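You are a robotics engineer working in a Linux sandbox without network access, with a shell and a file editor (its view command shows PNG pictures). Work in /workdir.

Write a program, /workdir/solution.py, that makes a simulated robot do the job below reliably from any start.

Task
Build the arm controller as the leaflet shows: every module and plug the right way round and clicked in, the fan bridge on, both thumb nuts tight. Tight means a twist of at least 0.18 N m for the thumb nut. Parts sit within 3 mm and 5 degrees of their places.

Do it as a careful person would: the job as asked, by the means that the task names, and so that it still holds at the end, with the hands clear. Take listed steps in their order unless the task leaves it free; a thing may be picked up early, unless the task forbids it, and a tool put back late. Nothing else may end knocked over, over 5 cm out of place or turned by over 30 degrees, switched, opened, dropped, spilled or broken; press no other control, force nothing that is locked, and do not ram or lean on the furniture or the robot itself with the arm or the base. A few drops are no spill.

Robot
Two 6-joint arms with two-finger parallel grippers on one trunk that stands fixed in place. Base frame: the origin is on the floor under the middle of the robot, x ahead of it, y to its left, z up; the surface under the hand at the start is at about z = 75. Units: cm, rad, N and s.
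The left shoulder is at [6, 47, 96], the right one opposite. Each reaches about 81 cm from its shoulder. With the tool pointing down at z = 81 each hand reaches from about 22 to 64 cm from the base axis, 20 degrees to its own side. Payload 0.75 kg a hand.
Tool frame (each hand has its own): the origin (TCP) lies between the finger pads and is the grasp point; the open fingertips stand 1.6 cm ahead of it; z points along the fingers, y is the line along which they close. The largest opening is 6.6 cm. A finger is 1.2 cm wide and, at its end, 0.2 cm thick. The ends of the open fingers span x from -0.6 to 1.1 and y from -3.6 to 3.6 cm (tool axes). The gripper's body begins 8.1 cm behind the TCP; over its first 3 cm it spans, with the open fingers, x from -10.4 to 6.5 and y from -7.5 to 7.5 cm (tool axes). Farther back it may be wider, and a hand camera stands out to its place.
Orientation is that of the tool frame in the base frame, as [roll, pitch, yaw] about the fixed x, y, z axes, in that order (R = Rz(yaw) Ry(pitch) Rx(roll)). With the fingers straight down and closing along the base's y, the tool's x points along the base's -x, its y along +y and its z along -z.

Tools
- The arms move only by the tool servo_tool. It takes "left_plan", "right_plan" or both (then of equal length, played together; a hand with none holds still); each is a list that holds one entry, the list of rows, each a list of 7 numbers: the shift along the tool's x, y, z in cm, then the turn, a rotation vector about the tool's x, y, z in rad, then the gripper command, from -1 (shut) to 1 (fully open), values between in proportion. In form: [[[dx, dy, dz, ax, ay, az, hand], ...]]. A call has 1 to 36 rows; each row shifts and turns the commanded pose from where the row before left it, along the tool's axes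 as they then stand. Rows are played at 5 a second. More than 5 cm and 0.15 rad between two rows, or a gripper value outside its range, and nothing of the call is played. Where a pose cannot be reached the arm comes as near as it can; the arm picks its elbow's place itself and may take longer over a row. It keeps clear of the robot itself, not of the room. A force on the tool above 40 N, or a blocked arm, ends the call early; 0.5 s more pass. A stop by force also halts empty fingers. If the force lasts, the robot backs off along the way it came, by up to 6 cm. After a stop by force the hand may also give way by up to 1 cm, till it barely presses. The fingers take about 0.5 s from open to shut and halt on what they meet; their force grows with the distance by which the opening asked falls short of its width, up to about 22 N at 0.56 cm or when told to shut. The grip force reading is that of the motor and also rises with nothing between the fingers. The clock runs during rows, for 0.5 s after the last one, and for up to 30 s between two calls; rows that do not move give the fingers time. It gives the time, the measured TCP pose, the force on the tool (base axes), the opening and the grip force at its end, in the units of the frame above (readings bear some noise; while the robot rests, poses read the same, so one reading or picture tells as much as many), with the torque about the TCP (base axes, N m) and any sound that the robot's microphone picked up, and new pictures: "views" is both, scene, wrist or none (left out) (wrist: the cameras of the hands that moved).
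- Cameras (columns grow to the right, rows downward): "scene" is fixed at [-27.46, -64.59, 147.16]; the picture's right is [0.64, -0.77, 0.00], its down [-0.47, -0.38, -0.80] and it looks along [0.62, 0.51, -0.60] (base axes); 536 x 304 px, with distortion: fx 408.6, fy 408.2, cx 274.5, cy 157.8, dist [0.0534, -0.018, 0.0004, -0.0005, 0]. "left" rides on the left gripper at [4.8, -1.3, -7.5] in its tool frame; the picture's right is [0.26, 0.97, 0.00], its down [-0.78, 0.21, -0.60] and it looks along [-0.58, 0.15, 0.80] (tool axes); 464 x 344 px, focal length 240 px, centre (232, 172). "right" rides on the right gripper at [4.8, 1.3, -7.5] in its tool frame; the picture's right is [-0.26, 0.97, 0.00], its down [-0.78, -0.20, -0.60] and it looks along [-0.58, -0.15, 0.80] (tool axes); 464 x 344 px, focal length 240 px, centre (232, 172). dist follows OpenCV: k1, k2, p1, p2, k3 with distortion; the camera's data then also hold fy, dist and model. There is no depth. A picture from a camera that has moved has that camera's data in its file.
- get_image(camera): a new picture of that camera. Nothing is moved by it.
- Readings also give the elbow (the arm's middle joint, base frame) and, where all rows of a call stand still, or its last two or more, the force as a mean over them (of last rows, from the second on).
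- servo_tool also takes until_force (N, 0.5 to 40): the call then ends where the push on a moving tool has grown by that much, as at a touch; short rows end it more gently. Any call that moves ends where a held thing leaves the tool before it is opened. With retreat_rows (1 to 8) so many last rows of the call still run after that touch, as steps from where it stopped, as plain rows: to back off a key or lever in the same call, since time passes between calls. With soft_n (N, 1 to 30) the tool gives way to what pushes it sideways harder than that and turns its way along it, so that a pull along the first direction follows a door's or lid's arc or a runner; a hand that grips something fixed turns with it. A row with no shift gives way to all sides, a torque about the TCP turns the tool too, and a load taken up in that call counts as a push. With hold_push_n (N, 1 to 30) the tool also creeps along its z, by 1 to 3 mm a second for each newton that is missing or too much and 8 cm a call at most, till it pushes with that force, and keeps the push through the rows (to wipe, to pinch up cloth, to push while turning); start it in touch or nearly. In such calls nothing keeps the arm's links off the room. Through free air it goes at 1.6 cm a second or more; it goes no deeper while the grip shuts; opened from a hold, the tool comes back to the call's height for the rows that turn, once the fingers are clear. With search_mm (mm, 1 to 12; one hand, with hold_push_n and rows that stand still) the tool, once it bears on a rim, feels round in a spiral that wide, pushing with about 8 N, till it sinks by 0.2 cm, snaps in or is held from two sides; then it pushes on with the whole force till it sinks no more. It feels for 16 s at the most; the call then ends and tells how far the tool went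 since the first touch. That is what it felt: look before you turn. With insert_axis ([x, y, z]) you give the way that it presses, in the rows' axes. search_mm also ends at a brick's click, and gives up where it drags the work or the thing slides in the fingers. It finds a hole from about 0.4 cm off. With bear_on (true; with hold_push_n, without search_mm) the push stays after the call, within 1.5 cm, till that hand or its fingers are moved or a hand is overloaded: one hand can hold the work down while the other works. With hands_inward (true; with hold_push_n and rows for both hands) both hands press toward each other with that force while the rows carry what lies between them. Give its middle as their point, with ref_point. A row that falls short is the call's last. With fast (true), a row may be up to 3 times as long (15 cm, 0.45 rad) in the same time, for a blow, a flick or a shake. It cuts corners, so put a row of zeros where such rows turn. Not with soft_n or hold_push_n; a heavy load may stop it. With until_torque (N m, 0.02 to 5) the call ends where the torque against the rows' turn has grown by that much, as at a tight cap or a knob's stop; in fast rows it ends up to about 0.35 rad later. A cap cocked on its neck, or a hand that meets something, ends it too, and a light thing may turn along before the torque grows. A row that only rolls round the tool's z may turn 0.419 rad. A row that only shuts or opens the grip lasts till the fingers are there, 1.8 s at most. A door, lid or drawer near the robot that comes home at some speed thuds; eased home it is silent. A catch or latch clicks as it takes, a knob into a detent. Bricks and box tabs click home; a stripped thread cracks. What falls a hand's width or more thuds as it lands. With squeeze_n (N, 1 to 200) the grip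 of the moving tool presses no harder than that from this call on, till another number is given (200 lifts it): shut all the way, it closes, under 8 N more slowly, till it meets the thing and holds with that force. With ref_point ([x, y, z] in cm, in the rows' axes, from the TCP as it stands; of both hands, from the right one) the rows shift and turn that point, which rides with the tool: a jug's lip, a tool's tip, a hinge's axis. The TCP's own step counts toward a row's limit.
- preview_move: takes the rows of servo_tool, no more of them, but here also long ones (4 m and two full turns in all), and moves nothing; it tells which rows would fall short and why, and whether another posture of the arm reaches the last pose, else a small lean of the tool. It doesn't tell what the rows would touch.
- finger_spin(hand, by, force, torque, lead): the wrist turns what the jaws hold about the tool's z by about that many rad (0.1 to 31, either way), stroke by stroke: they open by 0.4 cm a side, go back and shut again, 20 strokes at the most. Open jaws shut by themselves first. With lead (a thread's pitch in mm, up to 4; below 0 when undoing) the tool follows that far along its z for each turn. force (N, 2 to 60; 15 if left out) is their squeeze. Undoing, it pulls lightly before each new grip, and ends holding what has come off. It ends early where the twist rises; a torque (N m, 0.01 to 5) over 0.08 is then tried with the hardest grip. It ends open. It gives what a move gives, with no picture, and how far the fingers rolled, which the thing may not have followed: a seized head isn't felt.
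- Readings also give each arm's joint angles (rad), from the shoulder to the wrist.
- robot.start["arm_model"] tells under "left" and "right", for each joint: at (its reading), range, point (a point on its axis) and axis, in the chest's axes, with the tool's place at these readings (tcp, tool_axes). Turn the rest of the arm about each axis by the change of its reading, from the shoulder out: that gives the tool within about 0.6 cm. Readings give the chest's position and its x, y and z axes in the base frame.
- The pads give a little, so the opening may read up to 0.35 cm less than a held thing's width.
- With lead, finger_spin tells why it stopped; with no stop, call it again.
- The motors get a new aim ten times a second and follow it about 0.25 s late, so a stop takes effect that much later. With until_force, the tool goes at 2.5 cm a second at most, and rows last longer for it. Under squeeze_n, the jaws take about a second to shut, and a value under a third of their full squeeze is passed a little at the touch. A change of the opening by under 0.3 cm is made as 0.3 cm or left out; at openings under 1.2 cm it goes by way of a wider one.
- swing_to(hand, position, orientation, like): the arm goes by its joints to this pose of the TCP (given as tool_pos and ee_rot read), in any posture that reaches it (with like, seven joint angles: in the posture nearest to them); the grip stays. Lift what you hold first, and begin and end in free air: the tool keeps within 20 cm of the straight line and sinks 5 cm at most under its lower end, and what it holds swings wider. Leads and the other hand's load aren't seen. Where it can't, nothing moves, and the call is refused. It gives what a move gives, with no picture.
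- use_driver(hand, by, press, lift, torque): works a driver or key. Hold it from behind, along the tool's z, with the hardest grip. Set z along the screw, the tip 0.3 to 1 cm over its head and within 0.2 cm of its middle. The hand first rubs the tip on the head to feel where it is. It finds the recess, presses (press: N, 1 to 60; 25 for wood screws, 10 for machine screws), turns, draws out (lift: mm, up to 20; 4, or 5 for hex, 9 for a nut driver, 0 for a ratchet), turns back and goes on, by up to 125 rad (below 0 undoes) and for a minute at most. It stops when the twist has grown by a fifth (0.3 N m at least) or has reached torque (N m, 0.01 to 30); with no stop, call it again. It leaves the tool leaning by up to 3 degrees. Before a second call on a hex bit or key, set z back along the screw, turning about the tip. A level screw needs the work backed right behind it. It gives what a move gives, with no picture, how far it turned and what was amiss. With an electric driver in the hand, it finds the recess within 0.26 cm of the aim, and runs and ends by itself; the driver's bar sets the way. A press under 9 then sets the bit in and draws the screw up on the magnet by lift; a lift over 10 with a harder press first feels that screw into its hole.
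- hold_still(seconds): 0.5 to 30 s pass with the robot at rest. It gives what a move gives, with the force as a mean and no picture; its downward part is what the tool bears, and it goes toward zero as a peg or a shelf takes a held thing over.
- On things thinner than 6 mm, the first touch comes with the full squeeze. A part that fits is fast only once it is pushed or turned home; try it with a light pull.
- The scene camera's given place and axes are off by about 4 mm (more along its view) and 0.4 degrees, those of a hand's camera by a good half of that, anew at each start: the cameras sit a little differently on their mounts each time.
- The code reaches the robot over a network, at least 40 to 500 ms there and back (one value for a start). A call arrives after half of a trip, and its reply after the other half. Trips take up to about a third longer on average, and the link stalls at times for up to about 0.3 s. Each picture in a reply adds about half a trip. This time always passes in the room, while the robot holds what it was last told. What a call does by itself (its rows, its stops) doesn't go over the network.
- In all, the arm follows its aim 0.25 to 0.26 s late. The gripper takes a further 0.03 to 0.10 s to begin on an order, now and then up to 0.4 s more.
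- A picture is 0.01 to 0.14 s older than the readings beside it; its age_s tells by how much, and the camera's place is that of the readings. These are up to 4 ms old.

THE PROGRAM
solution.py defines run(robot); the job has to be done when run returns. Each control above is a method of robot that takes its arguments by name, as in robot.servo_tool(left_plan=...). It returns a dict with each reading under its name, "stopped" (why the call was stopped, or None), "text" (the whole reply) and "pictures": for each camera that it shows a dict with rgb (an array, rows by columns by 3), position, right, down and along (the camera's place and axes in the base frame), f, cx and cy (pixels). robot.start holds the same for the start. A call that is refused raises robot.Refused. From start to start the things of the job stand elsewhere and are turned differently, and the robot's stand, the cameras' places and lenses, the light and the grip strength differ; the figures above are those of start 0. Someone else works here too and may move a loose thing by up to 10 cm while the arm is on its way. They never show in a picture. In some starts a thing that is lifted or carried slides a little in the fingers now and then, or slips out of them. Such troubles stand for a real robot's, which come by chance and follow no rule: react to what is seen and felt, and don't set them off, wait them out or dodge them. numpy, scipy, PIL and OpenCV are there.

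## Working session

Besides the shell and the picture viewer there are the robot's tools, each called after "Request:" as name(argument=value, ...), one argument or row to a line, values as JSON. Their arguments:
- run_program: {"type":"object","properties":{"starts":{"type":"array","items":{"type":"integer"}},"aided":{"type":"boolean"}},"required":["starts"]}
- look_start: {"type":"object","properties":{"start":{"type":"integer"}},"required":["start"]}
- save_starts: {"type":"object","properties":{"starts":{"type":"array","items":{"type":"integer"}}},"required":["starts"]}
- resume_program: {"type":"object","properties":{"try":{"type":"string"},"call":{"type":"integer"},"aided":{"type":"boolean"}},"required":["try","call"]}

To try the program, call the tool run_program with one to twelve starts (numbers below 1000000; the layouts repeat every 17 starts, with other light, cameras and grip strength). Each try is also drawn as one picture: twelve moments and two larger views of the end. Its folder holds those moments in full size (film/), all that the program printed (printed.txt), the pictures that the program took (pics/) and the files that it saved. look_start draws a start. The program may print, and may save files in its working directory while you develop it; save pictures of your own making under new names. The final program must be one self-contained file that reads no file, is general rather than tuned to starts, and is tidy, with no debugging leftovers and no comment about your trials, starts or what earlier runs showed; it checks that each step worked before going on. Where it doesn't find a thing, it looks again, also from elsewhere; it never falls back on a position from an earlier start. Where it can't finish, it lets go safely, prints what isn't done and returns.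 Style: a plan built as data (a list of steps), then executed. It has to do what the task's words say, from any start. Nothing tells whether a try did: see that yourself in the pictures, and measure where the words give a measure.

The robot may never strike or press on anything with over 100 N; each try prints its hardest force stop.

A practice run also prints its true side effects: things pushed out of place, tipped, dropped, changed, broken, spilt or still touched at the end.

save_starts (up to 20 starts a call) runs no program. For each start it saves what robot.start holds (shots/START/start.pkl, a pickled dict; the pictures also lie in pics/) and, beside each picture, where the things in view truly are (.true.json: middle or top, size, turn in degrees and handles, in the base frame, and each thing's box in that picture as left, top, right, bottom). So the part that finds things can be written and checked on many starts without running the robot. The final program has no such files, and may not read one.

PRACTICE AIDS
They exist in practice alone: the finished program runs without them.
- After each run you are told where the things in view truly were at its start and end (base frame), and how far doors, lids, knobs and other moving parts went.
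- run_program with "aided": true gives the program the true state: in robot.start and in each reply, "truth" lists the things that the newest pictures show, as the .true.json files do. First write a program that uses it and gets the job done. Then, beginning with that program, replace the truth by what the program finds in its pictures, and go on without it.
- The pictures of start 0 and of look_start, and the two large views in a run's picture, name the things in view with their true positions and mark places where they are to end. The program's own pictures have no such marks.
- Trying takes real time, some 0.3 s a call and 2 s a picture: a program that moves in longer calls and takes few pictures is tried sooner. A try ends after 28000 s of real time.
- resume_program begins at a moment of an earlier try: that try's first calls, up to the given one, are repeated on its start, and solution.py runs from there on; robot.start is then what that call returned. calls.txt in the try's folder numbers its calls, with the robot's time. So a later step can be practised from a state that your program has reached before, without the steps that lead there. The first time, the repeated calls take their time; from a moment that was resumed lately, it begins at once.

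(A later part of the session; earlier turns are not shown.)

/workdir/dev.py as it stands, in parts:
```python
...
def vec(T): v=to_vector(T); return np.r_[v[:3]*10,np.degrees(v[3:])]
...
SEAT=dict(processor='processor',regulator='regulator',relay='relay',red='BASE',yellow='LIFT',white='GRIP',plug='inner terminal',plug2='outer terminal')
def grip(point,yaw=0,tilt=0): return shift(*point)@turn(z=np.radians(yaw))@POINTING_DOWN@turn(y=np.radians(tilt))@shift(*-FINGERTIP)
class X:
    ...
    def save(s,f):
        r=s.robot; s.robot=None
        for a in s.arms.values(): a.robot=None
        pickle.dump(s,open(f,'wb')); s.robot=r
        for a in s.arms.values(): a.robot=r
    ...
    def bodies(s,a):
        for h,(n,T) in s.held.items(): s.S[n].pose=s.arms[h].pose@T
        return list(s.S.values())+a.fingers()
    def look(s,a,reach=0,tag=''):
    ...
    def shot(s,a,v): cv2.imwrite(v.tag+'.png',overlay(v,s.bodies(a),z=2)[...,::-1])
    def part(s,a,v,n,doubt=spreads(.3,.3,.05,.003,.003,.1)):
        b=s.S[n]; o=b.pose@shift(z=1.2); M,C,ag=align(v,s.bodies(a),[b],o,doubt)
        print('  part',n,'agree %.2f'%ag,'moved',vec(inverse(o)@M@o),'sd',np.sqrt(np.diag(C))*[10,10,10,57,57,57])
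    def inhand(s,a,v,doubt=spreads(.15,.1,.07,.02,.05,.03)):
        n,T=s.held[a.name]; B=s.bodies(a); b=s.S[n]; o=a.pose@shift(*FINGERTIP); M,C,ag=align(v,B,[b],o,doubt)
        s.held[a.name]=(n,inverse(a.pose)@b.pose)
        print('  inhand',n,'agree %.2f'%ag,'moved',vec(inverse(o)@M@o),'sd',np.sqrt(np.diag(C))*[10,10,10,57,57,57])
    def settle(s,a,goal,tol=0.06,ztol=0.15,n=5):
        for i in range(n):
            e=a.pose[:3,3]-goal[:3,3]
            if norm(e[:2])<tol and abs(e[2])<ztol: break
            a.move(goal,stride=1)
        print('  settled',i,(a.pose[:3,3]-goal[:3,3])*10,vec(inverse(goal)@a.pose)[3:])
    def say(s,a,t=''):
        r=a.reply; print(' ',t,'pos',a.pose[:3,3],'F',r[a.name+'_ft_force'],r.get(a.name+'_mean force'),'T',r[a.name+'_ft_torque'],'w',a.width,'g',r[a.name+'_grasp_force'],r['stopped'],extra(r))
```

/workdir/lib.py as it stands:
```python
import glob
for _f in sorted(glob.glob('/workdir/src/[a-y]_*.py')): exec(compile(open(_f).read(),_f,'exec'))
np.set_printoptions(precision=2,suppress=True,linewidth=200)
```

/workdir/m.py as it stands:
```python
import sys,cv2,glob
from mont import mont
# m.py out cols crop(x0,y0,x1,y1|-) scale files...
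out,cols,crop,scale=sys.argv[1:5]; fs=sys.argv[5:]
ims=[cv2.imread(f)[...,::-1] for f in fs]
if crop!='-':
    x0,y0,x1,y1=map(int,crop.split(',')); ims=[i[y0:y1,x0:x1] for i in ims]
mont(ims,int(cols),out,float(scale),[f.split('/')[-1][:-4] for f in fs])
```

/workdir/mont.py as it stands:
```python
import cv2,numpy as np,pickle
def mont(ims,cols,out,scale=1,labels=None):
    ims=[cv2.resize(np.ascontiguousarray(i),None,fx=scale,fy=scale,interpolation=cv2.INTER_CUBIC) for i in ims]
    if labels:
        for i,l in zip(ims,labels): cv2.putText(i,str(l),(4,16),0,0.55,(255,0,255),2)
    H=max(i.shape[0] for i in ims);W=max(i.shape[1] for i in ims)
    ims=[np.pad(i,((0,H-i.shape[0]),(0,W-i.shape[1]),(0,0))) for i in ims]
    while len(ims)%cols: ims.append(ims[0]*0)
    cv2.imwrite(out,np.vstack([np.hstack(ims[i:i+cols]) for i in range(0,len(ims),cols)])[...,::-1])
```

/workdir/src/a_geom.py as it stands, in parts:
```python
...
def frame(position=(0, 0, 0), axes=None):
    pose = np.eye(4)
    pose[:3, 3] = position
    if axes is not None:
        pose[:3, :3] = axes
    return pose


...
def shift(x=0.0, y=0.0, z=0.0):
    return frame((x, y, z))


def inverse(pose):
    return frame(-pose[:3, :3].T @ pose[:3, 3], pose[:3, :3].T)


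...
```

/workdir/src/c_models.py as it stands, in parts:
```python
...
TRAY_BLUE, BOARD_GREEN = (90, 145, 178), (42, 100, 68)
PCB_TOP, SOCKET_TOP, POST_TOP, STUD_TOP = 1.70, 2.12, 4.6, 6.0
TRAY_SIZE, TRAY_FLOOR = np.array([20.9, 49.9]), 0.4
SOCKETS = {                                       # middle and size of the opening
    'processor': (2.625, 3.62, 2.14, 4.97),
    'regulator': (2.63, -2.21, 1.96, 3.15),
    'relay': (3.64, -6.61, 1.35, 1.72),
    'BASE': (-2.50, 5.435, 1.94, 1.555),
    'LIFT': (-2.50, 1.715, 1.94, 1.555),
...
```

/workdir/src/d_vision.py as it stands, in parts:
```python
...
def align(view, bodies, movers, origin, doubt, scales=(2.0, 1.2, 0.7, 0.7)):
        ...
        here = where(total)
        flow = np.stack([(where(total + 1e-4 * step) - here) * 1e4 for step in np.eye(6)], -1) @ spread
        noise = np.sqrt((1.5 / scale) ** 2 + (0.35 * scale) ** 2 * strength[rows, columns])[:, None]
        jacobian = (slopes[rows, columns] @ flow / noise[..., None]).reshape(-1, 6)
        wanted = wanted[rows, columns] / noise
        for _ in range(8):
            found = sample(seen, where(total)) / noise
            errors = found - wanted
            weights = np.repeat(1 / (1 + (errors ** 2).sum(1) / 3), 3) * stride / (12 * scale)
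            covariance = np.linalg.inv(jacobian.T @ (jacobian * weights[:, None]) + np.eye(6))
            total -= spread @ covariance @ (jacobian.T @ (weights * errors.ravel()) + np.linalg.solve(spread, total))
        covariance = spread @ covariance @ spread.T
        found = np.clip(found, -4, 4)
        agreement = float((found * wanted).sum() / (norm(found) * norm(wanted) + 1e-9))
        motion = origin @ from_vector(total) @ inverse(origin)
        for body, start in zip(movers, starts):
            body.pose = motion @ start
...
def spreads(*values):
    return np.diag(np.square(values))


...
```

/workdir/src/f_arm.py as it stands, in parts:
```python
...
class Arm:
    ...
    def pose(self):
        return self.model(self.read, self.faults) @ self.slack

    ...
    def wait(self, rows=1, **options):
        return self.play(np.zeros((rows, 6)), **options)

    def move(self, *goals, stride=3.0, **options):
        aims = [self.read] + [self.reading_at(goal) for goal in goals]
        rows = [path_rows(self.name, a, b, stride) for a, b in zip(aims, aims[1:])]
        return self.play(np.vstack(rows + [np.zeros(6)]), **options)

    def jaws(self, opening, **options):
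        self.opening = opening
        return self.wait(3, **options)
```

View /workdir/v/a.png

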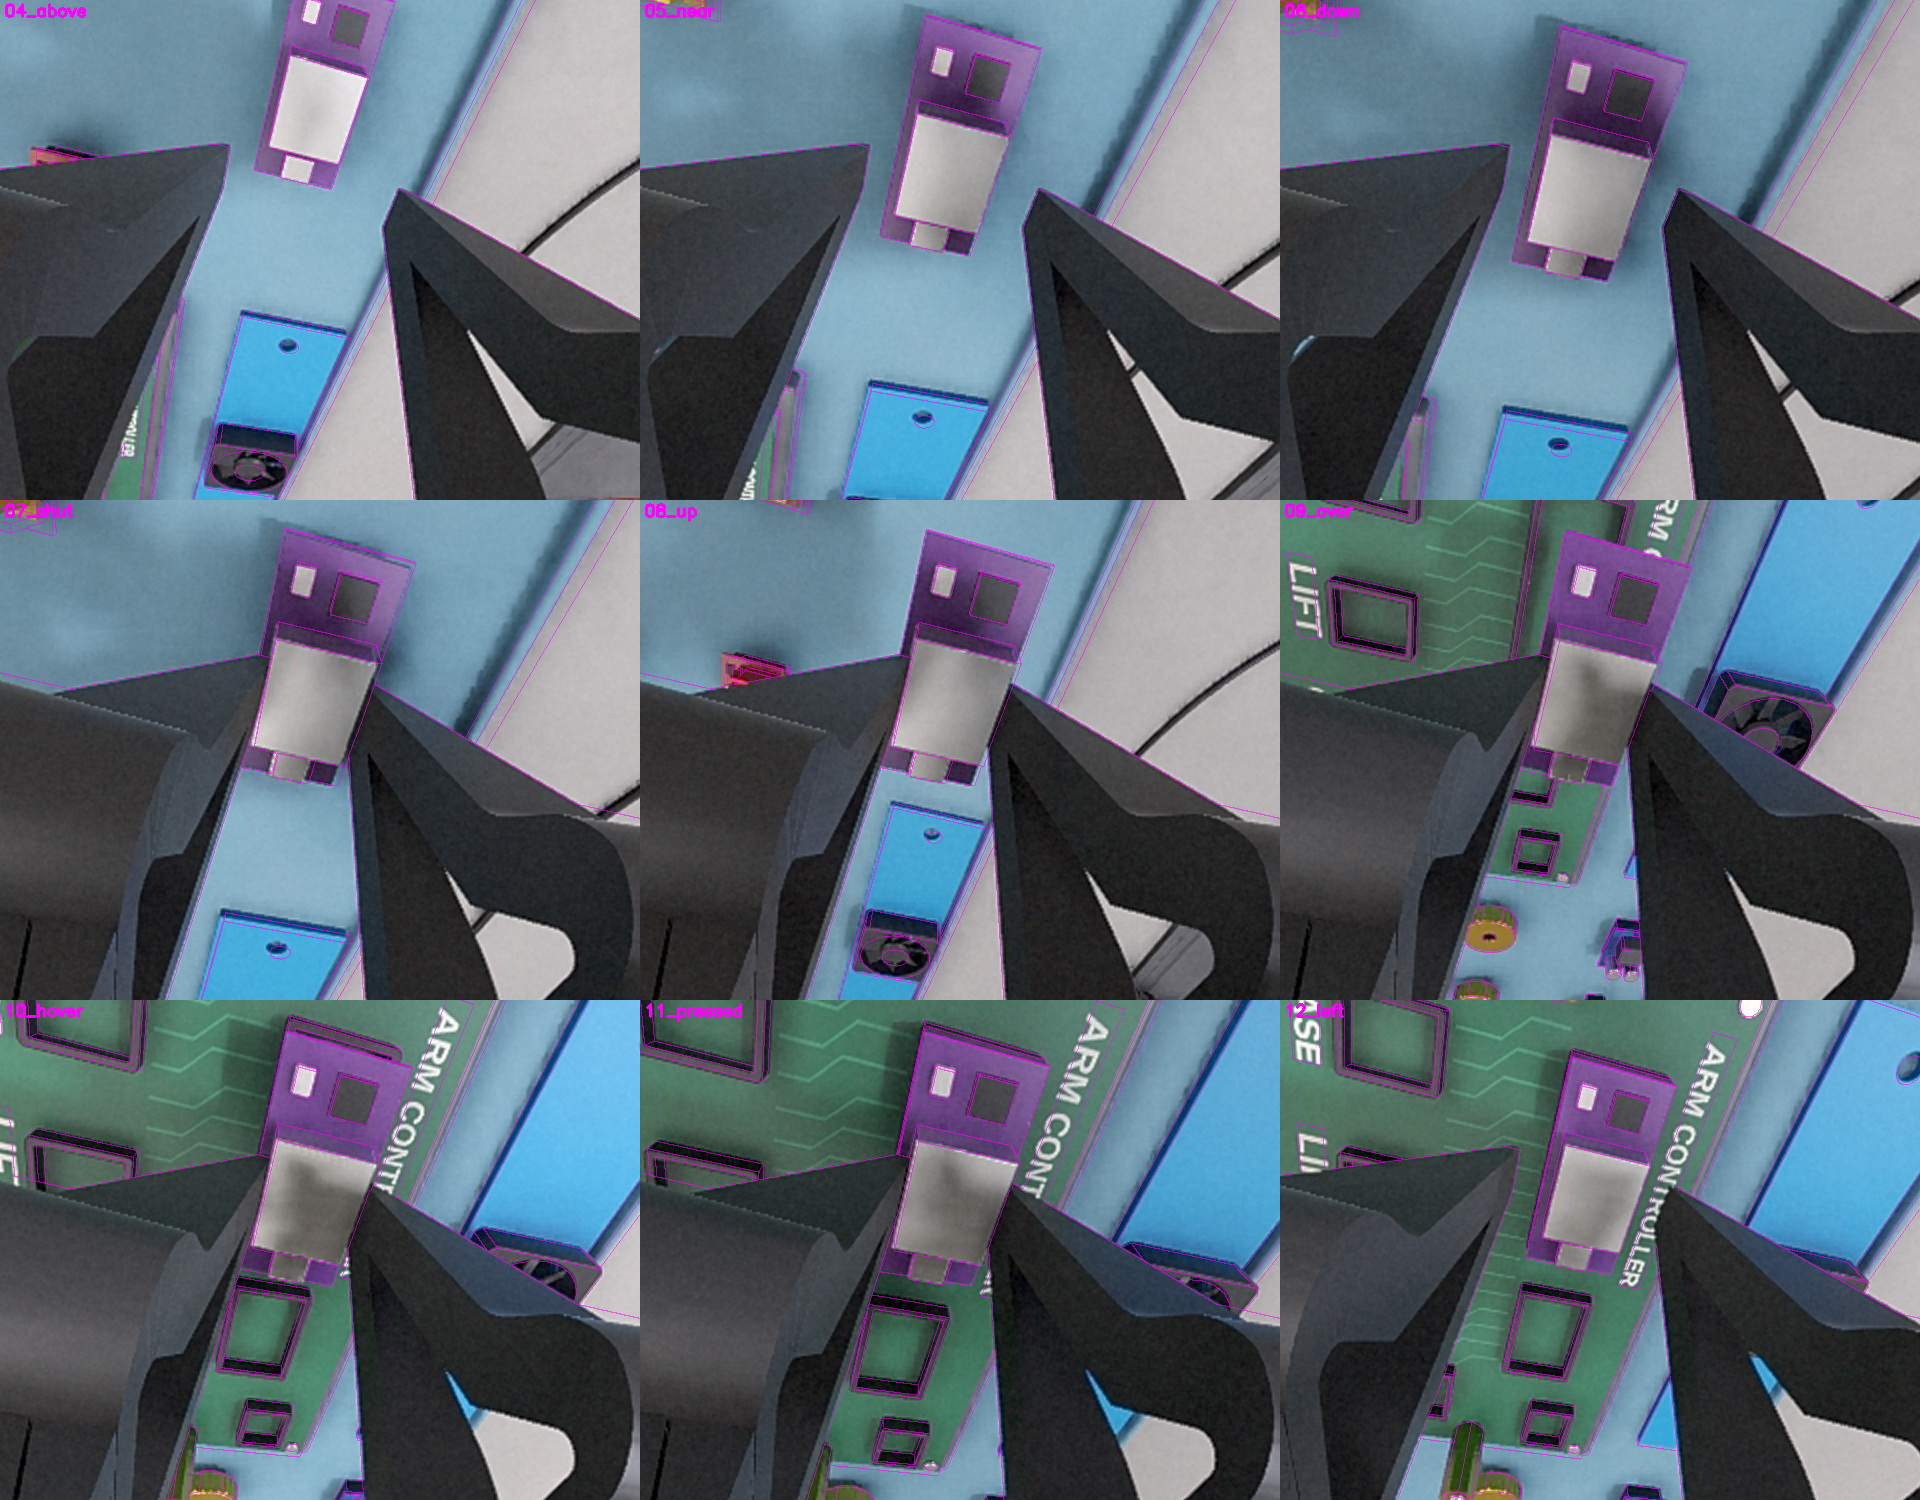

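```bash
cd /workdir && export OMP_NUM_THREADS=1 OPENBLAS_NUM_THREADS=1 && sed -i 's#\* stride / (12 \* scale)#* stride / (250 * scale)#' src/d_vision.py && sed -i 's/PCB_TOP, SOCKET_TOP, POST_TOP, STUD_TOP = 1.70, 2.12/PCB_TOP, SOCKET_TOP, POST_TOP, STUD_TOP = 1.72, 2.14/' src/c_models.py && cat >> dev.py <<'E'
    def pick(s,a,n,G,width):
        S=s.S; print('== pick',n); a.opening=min(6.6,width+1.6)
        up=shift(z=max(0,86.5-a.pose[2,3]))@a.pose
        a.move(up,shift(z=9)@S[n].pose@G); a.move(shift(z=2.5)@S[n].pose@G); v=s.look(a,0,n+'_above'); s.part(a,v,n)
        a.move(shift(z=1.2)@S[n].pose@G,stride=1); a.move(shift(z=0.5)@S[n].pose@G,stride=1); v=s.look(a,0,n+'_near'); s.part(a,v,n); s.shot(a,v)
        s.settle(a,S[n].pose@G,0.1,0.08); before=inverse(a.pose)@S[n].pose
        a.jaws(0); s.say(a,'shut')
        s.held[a.name]=(n,inverse(a.pose)@S[n].pose); print('  in hand vs plan',vec(G@before),vec(G@s.held[a.name][1]))
        a.move(shift(z=9)@a.pose); v=s.look(a,0,n+'_up'); s.inhand(a,v); s.shot(a,v); print('  in hand vs plan',vec(G@s.held[a.name][1]))
    def hover(s,a,xy,zs):
        n=s.held[a.name][0]
        s.at=at=lambda z,dx=0,dy=0: s.S['board'].pose@shift(xy[0]+dx,xy[1]+dy,z)@inverse(s.held[a.name][1])
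        a.move(at(9.5),at(zs+2)); v=s.look(a,0,n+'_over'); s.inhand(a,v)
        a.move(at(zs+1),stride=1); a.move(at(zs+0.5),stride=1); v=s.look(a,0,n+'_hover'); s.inhand(a,v); s.shot(a,v)
        s.xy=xy; del s.at
        return at
    def rel(s,a,n=None):
        n=n or s.held[a.name][0]; s.bodies(a); return vec(inverse(s.S['board'].pose@shift(*s.xy,0))@s.S[n].pose)
    def release(s,a):
        n=s.held[a.name][0]; s.bodies(a)
        a.jaws(a.width+0.9); s.say(a,'open'); del s.held[a.name]; a.move(shift(z=3)@a.pose); v=s.look(a,0,n+'_left'); s.part(a,v,n,spreads(.1,.1,.2,.03,.03,.03)); s.shot(a,v)
        print('  final',s.rel(a,n))
E
cat > solution.py <<'E'
import sys; sys.path.insert(0,'/workdir')
from dev import *
def run(robot):
    x=X(robot,32.7,5); L,R=x.arms['left'],x.arms['right']; S=x.S
    park={'left':frame((24,30,102))@POINTING_DOWN,'right':frame((22,-22,103))@POINTING_DOWN}
    L.move(park['left'])
    for p,yaw,tilt in [((30,2,92),0,0),((31,0,87),60,0),((32,2,88),0,-15)]:
        R.move(grip(p,yaw,tilt)); v=x.look(R,50,'board')
    R.move(park['right'])
    for p,yaw,tilt in [((30,7,92),0,0),((31,9,87),-60,0),((33,7,88),0,-20)]:
        L.move(grip(p,yaw,tilt)); v=x.look(L,50,'board')
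    last=L
    for a,n,G,w in [(L,'processor',grip((0,-0.19,1.1),-90),2.0),(R,'regulator',grip((0,0.7,1.1),90),1.3),(R,'relay',grip((0,0,1.2),0),2.0),
                    (L,'red',grip((0.3,0,1.15),0),1.4),(L,'yellow',grip((0.3,0,1.15),0),1.4),(L,'white',grip((0.3,0,1.15),0),1.4),
                    (R,'plug',grip((0,0,1.15),90),1.4),(R,'plug2',grip((0,0,1.15),0),2.2)]:
        if last is not a: last.move(shift(z=8)@last.pose,park[last.name]); last=a
        x.pick(a,n,G,w); at=x.hover(a,SOCKETS[SEAT[n]][:2],SOCKET_TOP)
        x.save(f'/workdir/state_{n}.pkl'); print('saved at',a.reply['time_s'])
        x.settle(a,at(SOCKET_TOP+0.25),0.06,0.15)
        a.move(at(SOCKET_TOP-0.15),stride=0.3); x.say(a,x.rel(a))
        for F in (5,10,15,20,25):
            a.wait(8,hold_push_n=F); x.say(a,'%d %s'%(F,x.rel(a)))
            if 'heard' in a.reply['text']: break
        x.release(a); x.seated.append(n); S[n].pose=S['board'].pose@shift(*x.xy,PCB_TOP)
    last.move(shift(z=8)@last.pose,park[last.name])
    x.save('/workdir/state_plugged.pkl'); print('saved at',last.reply['time_s'])
E
```

```text
(no output)
```

Request:
run_program(
  starts=[105],
)

```text
start 105: the program ran to its end; ended at 402 s after 252 calls; force stops 0; side effects: none; picture: runs/008_start105/film.png
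truly, at the start (base frame, cm): fan bridge middle [43.2, 5.0, 76.2], turned -90.0 degrees; processor module middle [41.5, 23.0, 76.3], turned -90.0 degrees; regulator module middle [42.5, -9.0, 76.4], turned -90.0 degrees; relay middle [42.5, -16.0, 76.6], turned -90.0 degrees; driver module middle [35.0, 18.5, 76.5], turned -90.0 degrees; driver module middle [35.0, 25.5, 76.5], turned -90.0 degrees; driver module middle [28.5, 18.5, 76.5], turned -90.0 degrees; terminal plug middle [28.0, -8.5, 76.5], turned -90.0 degrees; terminal plug middle [28.0, -15.5, 76.5], turned -90.0 degrees; thumb nut middle [35.2, -8.5, 76.1], turned -90.0 degrees; thumb nut middle [35.2, -15.5, 76.1], turned -90.0 degrees; controller board middle [32.7, 5.0, 78.4], turned -90.0 degrees; antistatic work tray middle [35.5, 5.0, 75.5], turned -90.0 degrees; motor power cord middle [56.3, 24.2, 75.8]; barrel power plug middle [57.0, 4.7, 76.1], turned -124.0 degrees; controller leaflet middle [43.9, -44.9, 88.3], turned -99.0 degrees
truly, at the end (base frame, cm): fan bridge middle [43.3, 5.0, 76.2], turned -90.0 degrees; processor module middle [35.5, 8.7, 78.1], turned -90.0 degrees; regulator module middle [35.5, 2.9, 78.1], turned -90.0 degrees; relay middle [43.3, -1.0, 76.6], turned -92.0 degrees; driver module middle [30.4, 10.4, 78.3], turned -90.0 degrees; driver module middle [30.4, 6.7, 78.2], turned -90.0 degrees; driver module middle [34.0, 19.5, 76.5], turned -100.0 degrees; terminal plug middle [32.1, -0.6, 78.2], turned -90.0 degrees; terminal plug middle [28.6, -1.2, 78.2], turned -90.0 degrees; thumb nut middle [35.3, -8.5, 76.1], turned -90.0 degrees; thumb nut middle [35.3, -15.5, 76.1], turned -90.0 degrees; controller leaflet middle [43.9, -45.0, 88.3], turned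 -99.0 degrees; controller board middle [32.9, 5.0, 78.4], turned -90.0 degrees; antistatic work tray middle [35.6, 5.0, 75.5], turned -90.0 degrees; motor power cord middle [56.3, 24.2, 75.8]; bench power switch middle [57.5, 45.0, 78.1], turned to 10.0 degrees (shut -10.0, open 10.0)
truly, parts that move: bench power switch turns from -10 (shut) to 10 (open) degrees: 10 at the start, 10 to 10 on the way, 10 at the end
 [0. 0. 0. 0. 0. 0.] sd [1.08 1.05 0.77 0.28 0.26 0.2 ]
  part plug2 agree 0.84 moved [-0.22 -0.08  0.04  0.    0.01  0.25] sd [0.18 0.1  0.37 0.17 0.17 0.55]
  settled 4 [0.4  0.8  0.27] [ 0.09 -0.1   0.03]
  shut pos [ 28.34 -15.46  78.1 ] F [-2.4, -2.5, 0.8] [-1.31, -1.81, 0.66] T [-0.07, 0.03, 0.02] w 2.09 g 30.3 None []
  in hand vs plan [-0.45 -0.75 -0.26  0.09  0.1   0.03] [-0.49 -1.06 -0.38  0.09 -0.01 -0.02]
look right plug2_up agree 0.57 corr [ 0.71 -0.07  0.1  -0.01 -0.   -0.1 ] sd [0.54 0.51 0.6  0.2  0.2  0.14]
  inhand plug2 agree 0.85 moved [-0.57  0.95 -0.32  0.21  0.1   0.07] sd [0.25 0.18 0.46 0.92 0.99 0.75]
  in hand vs plan [ 0.06 -0.15 -0.05 -0.12  0.09 -0.1 ]
look right plug2_over agree 0.63 corr [ 0.43  0.49  0.18  0.32 -0.02  0.17] sd [0.16 0.14 0.16 0.1  0.14 0.05]
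  inhand plug2 agree 0.82 moved [ 0.45  0.12 -0.51 -0.1   1.46  0.04] sd [0.25 0.18 0.46 0.95 0.95 0.73]
look right plug2_hover agree 0.62 corr [ 0.31 -0.06 -0.2  -0.1   0.08  0.12] sd [0.09 0.11 0.13 0.12 0.14 0.06]
  inhand plug2 agree 0.80 moved [ 0.35  0.04 -0.48 -0.07  0.58  0.22] sd [0.23 0.18 0.45 0.87 0.74 0.72]
saved at 374.4
  settled 4 [-0.5  -0.4  -4.07] [ 0.13  0.05 -0.31]
  [-0.68 -0.74 19.94 -0.08  0.17  0.25] pos [28.71 -1.28 79.96] F [-0.1, -1.0, -1.1] None T [0.08, -0.06, 0.03] w 2.09 g 30.3 None []
  5 [-0.27  0.41 18.73  0.2   0.17 -0.08] pos [28.75 -1.18 79.84] F [-3.9, -6.5, 9.2] [-2.81, -4.67, 5.02] T [-0.31, 0.23, -0.01] w 2.09 g 29.9 None []
  10 [-0.27  0.56 18.62  0.31  0.18 -0.07] pos [28.75 -1.17 79.83] F [-4.0, -7.4, 10.7] [-4.11, -6.84, 11.1] T [-0.34, 0.19, -0.02] w 2.09 g 30.0 None []
  15 [-0.07  0.66 18.52  0.31  0.18 -0.07] pos [28.77 -1.16 79.82] F [-7.2, -13.1, 15.1] [-6.33, -11.7, 15.07] T [-0.26, 0.23, -0.01] w 2.09 g 30.7 None []
  20 [ 0.09  0.88 18.3   0.37  0.06 -0.07] pos [28.78 -1.14 79.8 ] F [-7.5, -14.8, 19.0] [-7.85, -14.67, 19.64] T [-0.4, 0.25, 0.01] w 2.09 g 29.7 None []
  25 [ 0.43  0.77 17.31  0.37  0.18  0.04] pos [28.82 -1.15 79.7 ] F [-9.9, -19.4, 24.4] [-9.03, -17.24, 24.06] T [-0.39, 0.28, 0.01] w 2.09 g 30.0 None ['heard: snap']
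  open pos [29.02 -0.91 78.68] F [-1.4, -1.1, 2.8] [-2.64, -4.77, 7.02] T [-0.13, 0.07, 0.0] w 2.99 g 0.1 None []
look right plug2_left agree 0.59 corr [ 0.55 -0.35 -0.24 -0.14 -0.    0.06] sd [0.07 0.1  0.12 0.12 0.14 0.06]
  part plug2 agree 0.86 moved [-0.54 -0.71  0.17 -0.11 -0.39  0.11] sd [0.24 0.2  0.45 1.09 0.7  0.7 ]
  final [-0.04  0.04 17.48  0.27 -0.21  0.15]
saved at 401.9
```

```bash
cd /workdir; cut -c1-230 runs/008_start105/printed.txt | sed 's/  */ /g' | grep -v "^look" | sed 's/ sd \[.*//'
```

```text
== pick processor
 part processor agree 0.81 moved [-0.3 0.46 0.19 0.02 -0. -0.11]
 part processor agree 0.70 moved [-0.35 0.39 0.24 0.01 0.01 0.34]
 settled 1 [-0.14 -0.95 0.4 ] [-0.03 -0.12 0.11]
 shut pos [41.46 22.44 78.04] F [-2.5, 2.1, 2.8] [-2.29, 1.73, 1.8] T [0.04, 0.05, 0.04] w 1.89 g 30.1 None []
 in hand vs plan [ 0.12 1.01 -0.39 0.12 0.03 0.11] [-0.26 1.11 0.01 0.13 0.03 -0.01]
 inhand processor agree 0.81 moved [-0.03 0.38 -0.49 0.18 -0.09 -0.38]
 in hand vs plan [0.06 1.07 0.5 0.04 0.21 0.38]
 inhand processor agree 0.71 moved [-0.23 0.17 0.02 0.75 -0.46 -0.37]
 inhand processor agree 0.74 moved [-0.05 0.11 -0.03 0.32 -0.28 -0.2 ]
saved at 47.3
 settled 4 [ 0.01 -0.38 -1.66] [ 0.15 -0.01 -0.3 ]
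 [ 0.31 -0. 21.15 -0.01 -0.25 0.01] pos [35.27 7.98 80.06] F [2.3, -2.6, 0.8] None T [0.03, 0.09, 0.01] w 1.89 g 30.4 None []
 5 [ 0.28 -0.39 18.64 -0.19 -0.54 0.34] pos [35.25 7.95 79.81] F [-2.4, 3.8, 8.2] [-1.43, 2.84, 6.11] T [0.09, 0.15, 0.13] w 1.89 g 29.9 None []
 10 [ 0.48 -0.49 18.44 -0.19 -0.54 0.34] pos [35.27 7.94 79.79] F [-3.7, 4.4, 13.0] [-3.32, 4.72, 10.69] T [0.19, 0.21, 0.13] w 1.89 g 29.7 None []
 15 [ 0.36 -0.19 17.14 -0.19 -0.54 0.45] pos [35.26 7.97 79.66] F [-5.1, 7.6, 16.1] [-4.95, 7.33, 15.76] T [0.19, 0.28, 0.06] w 1.89 g 30.0 None ['heard: snap']
 open pos [35.27 7.94 79.67] F [-0.3, 0.5, -1.1] [0.67, -0.93, 0.82] T [-0.07, -0.04, -0.03] w 2.79 g 0.1 None []
 part processor agree 0.83 moved [-0.24 0.01 -0.11 -0.3 0.27 -0.57]
 final [ 0.07 -0.24 17.02 -0.49 -0.27 -0.13]
== pick regulator
 part regulator agree 0.72 moved [ 0.26 -0.58 0.24 0.01 -0.01 0.17]
 part regulator agree 0.62 moved [-0.54 -0.75 0.03 0. 0. -0.76]
 settled 4 [ 0.18 -0.97 -1.56] [0.06 0.22 0.17]
 shut pos [42.5 -8.16 77.88] F [-1.5, -0.4, 2.1] [-0.49, -0.69, 1.02] T [-0.13, 0.02, 0.04] w 1.29 g 30.2 None []
 in hand vs plan [-0.19 1.06 1.52 0.22 0.06 0.17] [-0.19 0.86 1.42 0.22 0.06 0.17]
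 inhand regulator agree 0.58 moved [-0.14 -0.47 0.15 0.26 0.94 -0.19]
 in hand vs plan [ 0.35 0.84 1.37 -0.72 -0.2 0.36]
 inhand regulator agree 0.51 moved [-0.19 0.2 0.25 0.2 -0.68 0.55]
 inhand regulator agree 0.22 moved [-0.09 0.05 -0.03 -0.08 -0.1 0.17]
saved at 98.0
 settled 4 [-0.55 -0.5 -2.53] [-0. 0.25 0.09]
 [-0.47 -0.61 21.51 -0.25 -0. -0.09] pos [35.29 3.67 80.04] F [1.3, 1.6, -2.9] None T [0.13, -0.03, -0.01] w 1.29 g 30.4 None []
 5 [ 0.38 0.33 18.22 0.09 -0.1 -0.1 ] pos [35.37 3.75 79.72] F [-1.4, -1.5, 9.3] [-0.21, 0.61, 6.16] T [-0.13, 0.01, -0.01] w 1.29 g 30.1 None []
 10 [ 0.42 0.33 18.22 0.09 -0.22 -0.16] pos [35.37 3.75 79.71] F [-1.7, -0.9, 12.9] [-0.83, -0.72, 10.98] T [-0.31, 0.09, -0.05] w 1.29 g 29.8 None []
 15 [ 0.62 0.55 18. 0.15 -0.22 -0.16] pos [35.39 3.77 79.69] F [-3.3, -5.2, 15.1] [-2.7, -4.37, 15.35] T [-0.44, 0.14, -0.02] w 1.29 g 29.9 None []
 20 [ 0.82 0.75 17.9 0.15 -0.22 -0.16] pos [35.41 3.79 79.68] F [-6.2, -10.0, 20.0] [-5.24, -8.78, 19.58] T [-0.48, 0.2, -0.04] w 1.29 g 29.9 None []
 25 [ 0.98 1. 17.57 0.27 -0.33 -0.17] pos [35.42 3.81 79.65] F [-8.4, -14.8, 26.4] [-7.95, -13.37, 24.22] T [-0.61, 0.22, 0.01] w 1.29 g 30.2 None []
 open pos [35.65 3.92 79.56] F [-4.6, -7.7, 23.4] [-5.08, -8.93, 23.92] T [-0.52, 0.48, 0.04] w 2.3 g 3.8 None ['heard: snap']
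 part regulator agree 0.44 moved [-0.77 0.15 -1.8 -0.14 -0.59 -0.05]
 final [ 0.34 1.13 15.77 0.13 -0.92 -0.22]
== pick relay
 part relay agree 0.87 moved [ 0.18 -0.95 0.05 -0. -0. -0.16]
 part relay agree 0.86 moved [-0.19 -0.02 0.13 -0. -0. 0.63]
 settled 2 [-0.7 0.19 -0.33] [-0.11 0.15 -0.12]
 shut pos [ 42.81 -16.09 78.08] F [-3.1, -2.5, 0.6] [-3.01, -2.6, 0.81] T [0.09, -0.06, -0.02] w 1.89 g 30.2 None []
 in hand vs plan [ 0.77 -0.24 0.33 -0.11 -0.15 -0.12] [ 0.48 -0.04 0.33 -0.11 -0.15 -0.12]
 inhand relay agree 0.82 moved [-0.29 0.12 0.36 0.31 0.54 -0.07]
 in hand vs plan [ 0.66 0.02 -0.04 -0.41 0.39 -0.05]
 inhand relay agree 0.79 moved [ 0.06 0.16 -0.09 0.17 -1.28 0.12]
 inhand relay agree 0.75 moved [ 0.32 0.29 -0.21 0.21 0.81 0.06]
saved at 144.4
 settled 0 [-0.1 -0.15 0.96] [0.09 1.3 0.44]
 [ 4.08 1.96 23.73 0.58 -0.05 -0.03] pos [37.06 -1.52 80.44] F [-0.3, -0.5, 3.8] None T [-0.14, 0.14, -0.03] w 1.89 g 29.6 None []
 5 [ 4.18 2.06 23.63 0.58 -0.05 -0.03] pos [37.07 -1.51 80.43] F [1.2, 0.3, 5.6] [0.06, 0.3, 6.96] T [-0.09, 0.1, -0.02] w 1.89 g 29.6 None []
 10 [ 4.97 2.78 23.51 0.64 -0.22 -0.08] pos [37.14 -1.44 80.42] F [-2.7, -3.4, 12.2] [-1.25, -2.25, 10.53] T [-0.26, 0.19, -0.01] w 1.89 g 29.9 None []
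 15 [ 5.49 3.9 23.37 0.93 -0.44 -0.08] pos [37.18 -1.34 80.41] F [-2.1, -4.6, 15.1] [-2.69, -4.25, 15.07] T [-0.32, 0.22, 0.0] w 1.89 g 30.0 None []
 20 [ 6.64 5.62 23.32 1.39 -0.72 -0.18] pos [37.29 -1.19 80.41] F [-3.3, -6.3, 19.1] [-4.47, -7.12, 19.47] T [-0.4, 0.26, 0.0] w 1.89 g 30.1 None []
 25 [ 7.79 7.17 22.98 1.74 -1. -0.17] pos [37.39 -1.05 80.37] F [-6.8, -9.1, 25.7] [-6.17, -9.06, 23.88] T [-0.48, 0.33, -0.05] w 1.89 g 30.2 None []
 open pos [37.34 -1.14 79.26] F [-3.0, -4.3, 18.1] [-3.64, -5.61, 18.91] T [-0.34, 0.29, 0.0] w 2.89 g 2.4 None []
 part relay agree 0.42 moved [ 0.67 -1.81 1.11 1.07 -0.79 0.74]
 final [ 8.6 5.55 24.06 2.8 -1.8 0.56]
== pick red
 part red agree 0.83 moved [-0.3 0.79 0.05 0.01 -0. 0. ]
 part red agree 0.73 moved [-0.11 0.33 0.17 0. 0. 0.1 ]
 settled 4 [-0.29 1.36 -1.36] [-0.25 0.29 -0.14]
 shut pos [35.63 18.69 77.97] F [1.1, -1.9, 0.3] [1.06, -0.68, -0.04] T [0.04, 0.12, 0.01] w 1.69 g 30.2 None []
 in hand vs plan [ 0.41 -1.45 1.33 -0.25 -0.29 -0.14] [-0.16 -0.79 1.05 -0.14 -0.11 -0.14]
 inhand red agree 0.81 moved [-0.53 1.06 -0.68 0.6 1.54 -0.57]
 in hand vs plan [ 0.1 0.13 1.83 -0.74 1.42 0.43]
 inhand red agree 0.79 moved [ 0.13 -0.04 -0.28 0.29 0.18 0.18]
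 inhand red agree 0.65 moved [ 0.05 -0.01 -0.29 0.07 -0.71 -0.13]
saved at 190.2
 settled 3 [ 0.51 0.13 -0.76] [-0. 0.38 -0.06]
 [ 1.52 -0.28 22.15 0.07 -0.02 0.17] pos [30.96 10.35 80.04] F [-0.8, 0.8, 1.6] None T [0.1, 0.09, 0.03] w 1.69 g 30.0 None []
 5 [ 1.11 -0.32 20.65 0.18 -0.02 0.06] pos [30.92 10.34 79.89] F [-2.6, 4.9, 4.4] [-3.01, 4.34, 7.37] T [-0.04, 0.05, 0.0] w 1.69 g 29.7 None []
 10 [ 1.21 -0.44 20.55 0.12 -0.02 0. ] pos [30.93 10.33 79.88] F [-4.6, 6.1, 10.8] [-4.17, 6.42, 11.53] T [0.06, 0.1, 0.01] w 1.69 g 30.3 None []
 15 [ 1.31 -0.53 20.45 0.12 -0.02 0. ] pos [30.94 10.32 79.87] F [-6.4, 9.1, 15.9] [-5.57, 8.01, 15.55] T [0.14, 0.17, -0.03] w 1.69 g 29.6 None []
 20 [ 1.45 -0.66 20.24 0.07 -0.13 -0.06] pos [30.95 10.31 79.85] F [-5.4, 7.9, 20.6] [-6.08, 9.25, 20.61] T [0.27, 0.22, -0.01] w 1.69 g 30.2 None []
 25 [ 1.69 -0.89 19.73 0.01 -0.25 -0.06] pos [30.97 10.29 79.8 ] F [-7.8, 11.9, 26.0] [-7.07, 11.21, 25.18] T [0.34, 0.3, 0.0] w 1.69 g 29.7 None []
 open pos [30.93 10.33 79.82] F [0.2, 1.8, 0.1] [-1.15, 1.52, -0.32] T [-0.08, -0.06, 0.01] w 2.59 g 0.1 None []
 part red agree 0.70 moved [-1.48 0.61 -1.47 0.3 -0.85 0.3 ]
 final [ 0.4 -0.21 18.26 0.31 -1.1 0.23]
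== pick yellow
 part yellow agree 0.74 moved [-0.55 0.49 0.04 0.01 -0. -0.21]
 part yellow agree 0.63 moved [ 0.04 -0.09 0.04 0.01 -0. -0.06]
 settled 4 [-2.55 1.9 -1.63] [-0.41 0.52 -0.22]
 shut pos [35.37 25.68 77.93] F [-0.1, 0.4, 0.6] [-0.96, 0.72, -0.38] T [-0.01, -0.09, 0.03] w 1.69 g 30.0 None []
 in hand vs plan [ 2.78 -2.05 1.61 -0.41 -0.52 -0.22] [ 2.48 -1.55 1.21 -0.41 -0.52 -0.22]
 inhand yellow agree 0.52 moved [-0.15 1.51 -0.17 -0.63 2.08 -0.22]
 in hand vs plan [2.26 0.06 1.38 0.21 1.55 0. ]
 inhand yellow agree 0.74 moved [ 0.06 0.41 -0.22 0.54 -0.89 -0.34]
 inhand yellow agree 0.77 moved [-0.2 -0.02 -0.35 0.03 -1.12 -0.07]
saved at 237.4
 settled 1 [ 0.51 0.25 -0.4 ] [0.04 0.04 0.3 ]
 [ 0.55 0.86 19.5 0.25 0.1 0.2 ] pos [30.65 6.74 79.8 ] F [-2.5, 1.4, 0.9] None T [0.06, 0.08, 0.01] w 1.69 g 30.1 None []
 5 [ 1.04 -0.14 16.18 0.01 0.04 0.2 ] pos [30.7 6.65 79.47] F [-2.7, 5.4, 7.0] [-3.05, 4.95, 7.13] T [0.02, 0.04, 0.0] w 1.69 g 30.5 None []
 10 [ 1.34 -0.24 16.08 0.01 0.04 0.2 ] pos [30.73 6.64 79.46] F [-4.3, 7.8, 10.8] [-3.27, 6.57, 10.52] T [0.11, 0.14, 0.0] w 1.69 g 30.3 None []
 15 [ 1.49 -0.33 15.98 0.08 -0.07 0.31] pos [30.74 6.63 79.45] F [-5.3, 9.5, 16.2] [-5.19, 9.09, 15.85] T [0.16, 0.15, 0.04] w 1.69 g 29.7 None []
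 20 [ 1.24 -0.19 15.08 0.13 0.05 0.2 ] pos [30.72 6.64 79.36] F [-6.6, 11.2, 21.4] [-6.65, 11.53, 20.49] T [0.25, 0.15, -0.05] w 1.69 g 30.3 None ['heard: snap']
 open pos [30.66 6.7 79.38] F [-1.4, 2.8, 0.3] [-1.15, 1.67, -0.38] T [-0.1, -0.05, 0.01] w 2.59 g 0.0 None []
 part yellow agree 0.76 moved [-0.75 0.28 1.36 0.49 -0.77 -0.04]
 final [ 0.65 0.19 16.44 0.63 -0.72 0.15]
== pick white
 part white agree -0.01 moved [-0.78 0.13 -0.01 0. 0. 1.04]
 part white agree 0.23 moved [ 0.95 -0.63 0.05 -0.01 0. -0.1 ]
 settled 2 [ 0.77 -0.38 0.24] [-0. -0.1 0.34]
 shut pos [29.26 18.41 78.08] F [-0.7, 0.8, 0.9] [-0.69, 0.92, 1.02] T [0.06, 0.08, -0.01] w 0.0 g 23.6 None []
 in hand vs plan [-0.82 0.35 -0.23 -0. 0.1 0.34] [-0.92 0.44 -0.23 -0.06 0.1 0.22]
 inhand white agree 0.60 moved [-0.15 0.04 -0. 0. -0.06 -0.05]
 in hand vs plan [-0.76 0.48 -0.23 -0.06 0.04 0.27]
 inhand white agree 0.30 moved [-0.3 -0.31 -0.01 -0.05 0.12 -0.31]
 inhand white agree 0.18 moved [ 0.13 -0.07 0.06 -0. -0.74 -0.05]
saved at 276.1
 settled 3 [ 0.26 0.29 -0.62] [-0.21 0.3 -0.15]
 [ 1.47 -1.88 22.77 -0.48 -0.11 0.21] pos [31.06 2.82 80.35] F [0.5, -0.4, 1.4] None T [0.03, 0.08, 0.04] w 0.0 g 23.0 None []
 5 [ 2.09 -2.64 11.02 -0.66 -0.32 0.24] pos [31.12 2.75 79.18] F [-2.7, 4.0, 12.5] [-0.76, 1.46, 5.85] T [0.1, 0.07, 0.0] w 0.0 g 23.7 None []
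 10 [ 2.09 -2.64 11.02 -0.66 -0.32 0.24] pos [31.12 2.75 79.18] F [-2.7, 4.6, 11.9] [-2.16, 3.87, 11.29] T [0.12, 0.08, -0.01] w 0.0 g 23.9 None []
 15 [ 2.29 -2.89 10.92 -0.77 -0.32 0.24] pos [31.14 2.73 79.17] F [-2.0, 4.1, 16.1] [-2.81, 4.92, 16.04] T [0.16, 0.09, 0.01] w 0.0 g 23.2 None []
 20 [ 2.54 -3.25 10.9 -0.88 -0.44 0.24] pos [31.16 2.7 79.17] F [-3.2, 7.8, 22.5] [-3.58, 6.86, 20.1] T [0.24, 0.11, 0.03] w 0.0 g 23.7 None []
 25 [ 2.85 -3.93 10.8 -1.05 -0.5 0.24] pos [31.18 2.64 79.16] F [-5.5, 11.3, 27.6] [-5.67, 10.46, 24.82] T [0.3, 0.2, 0.07] w 0.0 g 23.1 None []
 open pos [31.17 2.6 79.2 ] F [1.3, -1.8, 1.0] [1.36, -2.52, 1.72] T [0.13, 0.09, 0.01] w 1.0 g 0.0 None []
 part white agree 0.05 moved [-0.06 0.63 0.48 -0.08 0.1 -0.12]
 final [ 2.77 -3.31 11.26 -1.13 -0.4 0.12]
== pick plug
 part plug agree 0.78 moved [-0.23 -0.52 0.07 0. -0. -0.13]
 part plug agree 0.79 moved [-0.27 -0.24 -0.09 -0.01 0. -0.05]
 settled 1 [-0.24 -0.52 0.21] [-0.02 0.22 0.09]
 shut pos [27.99 -8.25 78.07] F [-2.0, -1.6, 1.7] [-1.24, -2.12, 1.44] T [-0.07, 0.08, -0.02] w 1.29 g 30.3 None []
 in hand vs plan [ 0.25 0.62 -0.22 0.22 -0.02 0.09] [-0.41 0.27 -0.2 0.1 0.09 0.09]
 inhand plug agree 0.77 moved [-0.09 -0.26 -0.06 -0.14 -0.38 -0.2 ]
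 in hand vs plan [-0.18 0.44 -0.14 0.48 0.23 0.29]
 inhand plug agree 0.76 moved [ 0.07 -0.01 0.03 0.05 0.55 -0.29]
 inhand plug agree 0.70 moved [-0.05 0.07 0.05 -0.07 0.26 0.66]
saved at 324.3
 settled 4 [ 0.09 -0.4 -1.55] [-0.28 -0.02 -0.22]
 [ 0.07 -0.47 22.25 0.07 0.28 -0.01] pos [31.93 -0.36 80.3 ] F [-1.5, -2.9, 1.4] None T [-0.06, 0.04, 0.01] w 1.29 g 30.4 None []
 5 [ 0.38 0.35 18.54 0.13 0.28 -0.01] pos [31.96 -0.28 79.93] F [-2.3, -3.1, 8.9] [-2.51, -4.31, 6.84] T [-0.16, 0.11, 0.06] w 1.29 g 30.0 None []
 10 [ 0.54 0.34 18.43 0.13 0.16 -0.01] pos [31.97 -0.28 79.92] F [-4.2, -8.7, 11.0] [-3.41, -6.01, 10.41] T [-0.28, 0.12, 0.02] w 1.29 g 30.0 None []
 15 [ 0.64 0.54 18.33 0.13 0.16 -0.01] pos [31.98 -0.26 79.91] F [-5.4, -10.4, 16.0] [-5.54, -9.76, 15.41] T [-0.33, 0.14, 0.03] w 1.29 g 29.4 None []
 20 [ 0.84 0.7 18.12 0.24 0.16 -0.02] pos [32. -0.25 79.89] F [-5.0, -10.4, 21.2] [-6.32, -11.29, 20.02] T [-0.45, 0.25, 0.02] w 1.29 g 30.1 None []
 25 [ 0.54 0.69 17.11 0.24 0.16 -0.02] pos [31.97 -0.25 79.79] F [-8.8, -13.1, 26.1] [-7.42, -12.8, 24.33] T [-0.46, 0.2, 0.01] w 1.29 g 29.5 None ['heard: snap']
 open pos [32.1 -0.11 78.63] F [0.1, -0.3, 10.2] [-1.64, -3.02, 12.11] T [-0.23, 0.19, 0.01] w 2.22 g 1.0 None []
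 part plug agree 0.77 moved [-0.61 -0.48 -0.51 -0.09 -0.25 -0.4 ]
 final [-0.02 0.2 16.61 0.15 -0.09 -0.42]
== pick plug2
 part plug2 agree 0.85 moved [-0.41 -0.66 0.06 0. -0. -0.12]
 part plug2 agree 0.84 moved [-0.22 -0.08 0.04 0. 0.01 0.25]
 settled 4 [0.4 0.8 0.27] [ 0.09 -0.1 0.03]
 shut pos [ 28.34 -15.46 78.1 ] F [-2.4, -2.5, 0.8] [-1.31, -1.81, 0.66] T [-0.07, 0.03, 0.02] w 2.09 g 30.3 None []
 in hand vs plan [-0.45 -0.75 -0.26 0.09 0.1 0.03] [-0.49 -1.06 -0.38 0.09 -0.01 -0.02]
 inhand plug2 agree 0.85 moved [-0.57 0.95 -0.32 0.21 0.1 0.07]
 in hand vs plan [ 0.06 -0.15 -0.05 -0.12 0.09 -0.1 ]
 inhand plug2 agree 0.82 moved [ 0.45 0.12 -0.51 -0.1 1.46 0.04]
 inhand plug2 agree 0.80 moved [ 0.35 0.04 -0.48 -0.07 0.58 0.22]
saved at 374.4
 settled 4 [-0.5 -0.4 -4.07] [ 0.13 0.05 -0.31]
 [-0.68 -0.74 19.94 -0.08 0.17 0.25] pos [28.71 -1.28 79.96] F [-0.1, -1.0, -1.1] None T [0.08, -0.06, 0.03] w 2.09 g 30.3 None []
 5 [-0.27 0.41 18.73 0.2 0.17 -0.08] pos [28.75 -1.18 79.84] F [-3.9, -6.5, 9.2] [-2.81, -4.67, 5.02] T [-0.31, 0.23, -0.01] w 2.09 g 29.9 None []
 10 [-0.27 0.56 18.62 0.31 0.18 -0.07] pos [28.75 -1.17 79.83] F [-4.0, -7.4, 10.7] [-4.11, -6.84, 11.1] T [-0.34, 0.19, -0.02] w 2.09 g 30.0 None []
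 15 [-0.07 0.66 18.52 0.31 0.18 -0.07] pos [28.77 -1.16 79.82] F [-7.2, -13.1, 15.1] [-6.33, -11.7, 15.07] T [-0.26, 0.23, -0.01] w 2.09 g 30.7 None []
 20 [ 0.09 0.88 18.3 0.37 0.06 -0.07] pos [28.78 -1.14 79.8 ] F [-7.5, -14.8, 19.0] [-7.85, -14.67, 19.64] T [-0.4, 0.25, 0.01] w 2.09 g 29.7 None []
 25 [ 0.43 0.77 17.31 0.37 0.18 0.04] pos [28.82 -1.15 79.7 ] F [-9.9, -19.4, 24.4] [-9.03, -17.24, 24.06] T [-0.39, 0.28, 0.01] w 2.09 g 30.0 None ['heard: snap']
 open pos [29.02 -0.91 78.68] F [-1.4, -1.1, 2.8] [-2.64, -4.77, 7.02] T [-0.13, 0.07, 0.0] w 2.99 g 0.1 None []
 part plug2 agree 0.86 moved [-0.54 -0.71 0.17 -0.11 -0.39 0.11]
 final [-0.04 0.04 17.48 0.27 -0.21 0.15]
saved at 401.9
```

```bash
cd /workdir && export OMP_NUM_THREADS=1 OPENBLAS_NUM_THREADS=1 && ls runs/008_start105/ | tr '\n' ' '; python m.py v/a.png 4 220,60,700,460 1 runs/008_start105/*_{regulator,relay,red,white}_*.png
```

```text
08_processor_near.png 09_processor_up.png 11_processor_hover.png 12_processor_left.png 14_regulator_near.png 15_regulator_up.png 17_regulator_hover.png 18_regulator_left.png 20_relay_near.png 21_relay_up.png 23_relay_hover.png 24_relay_left.png 26_red_near.png 27_red_up.png 29_red_hover.png 30_red_left.png 32_yellow_near.png 33_yellow_up.png 35_yellow_hover.png 36_yellow_left.png 38_white_near.png 39_white_up.png 41_white_hover.png 42_white_left.png 44_plug_near.png 45_plug_up.png 47_plug_hover.png 48_plug_left.png 50_plug2_near.png 51_plug2_up.png 53_plug2_hover.png 54_plug2_left.png calls.txt film film.png pics printed.txt solution.py 
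```

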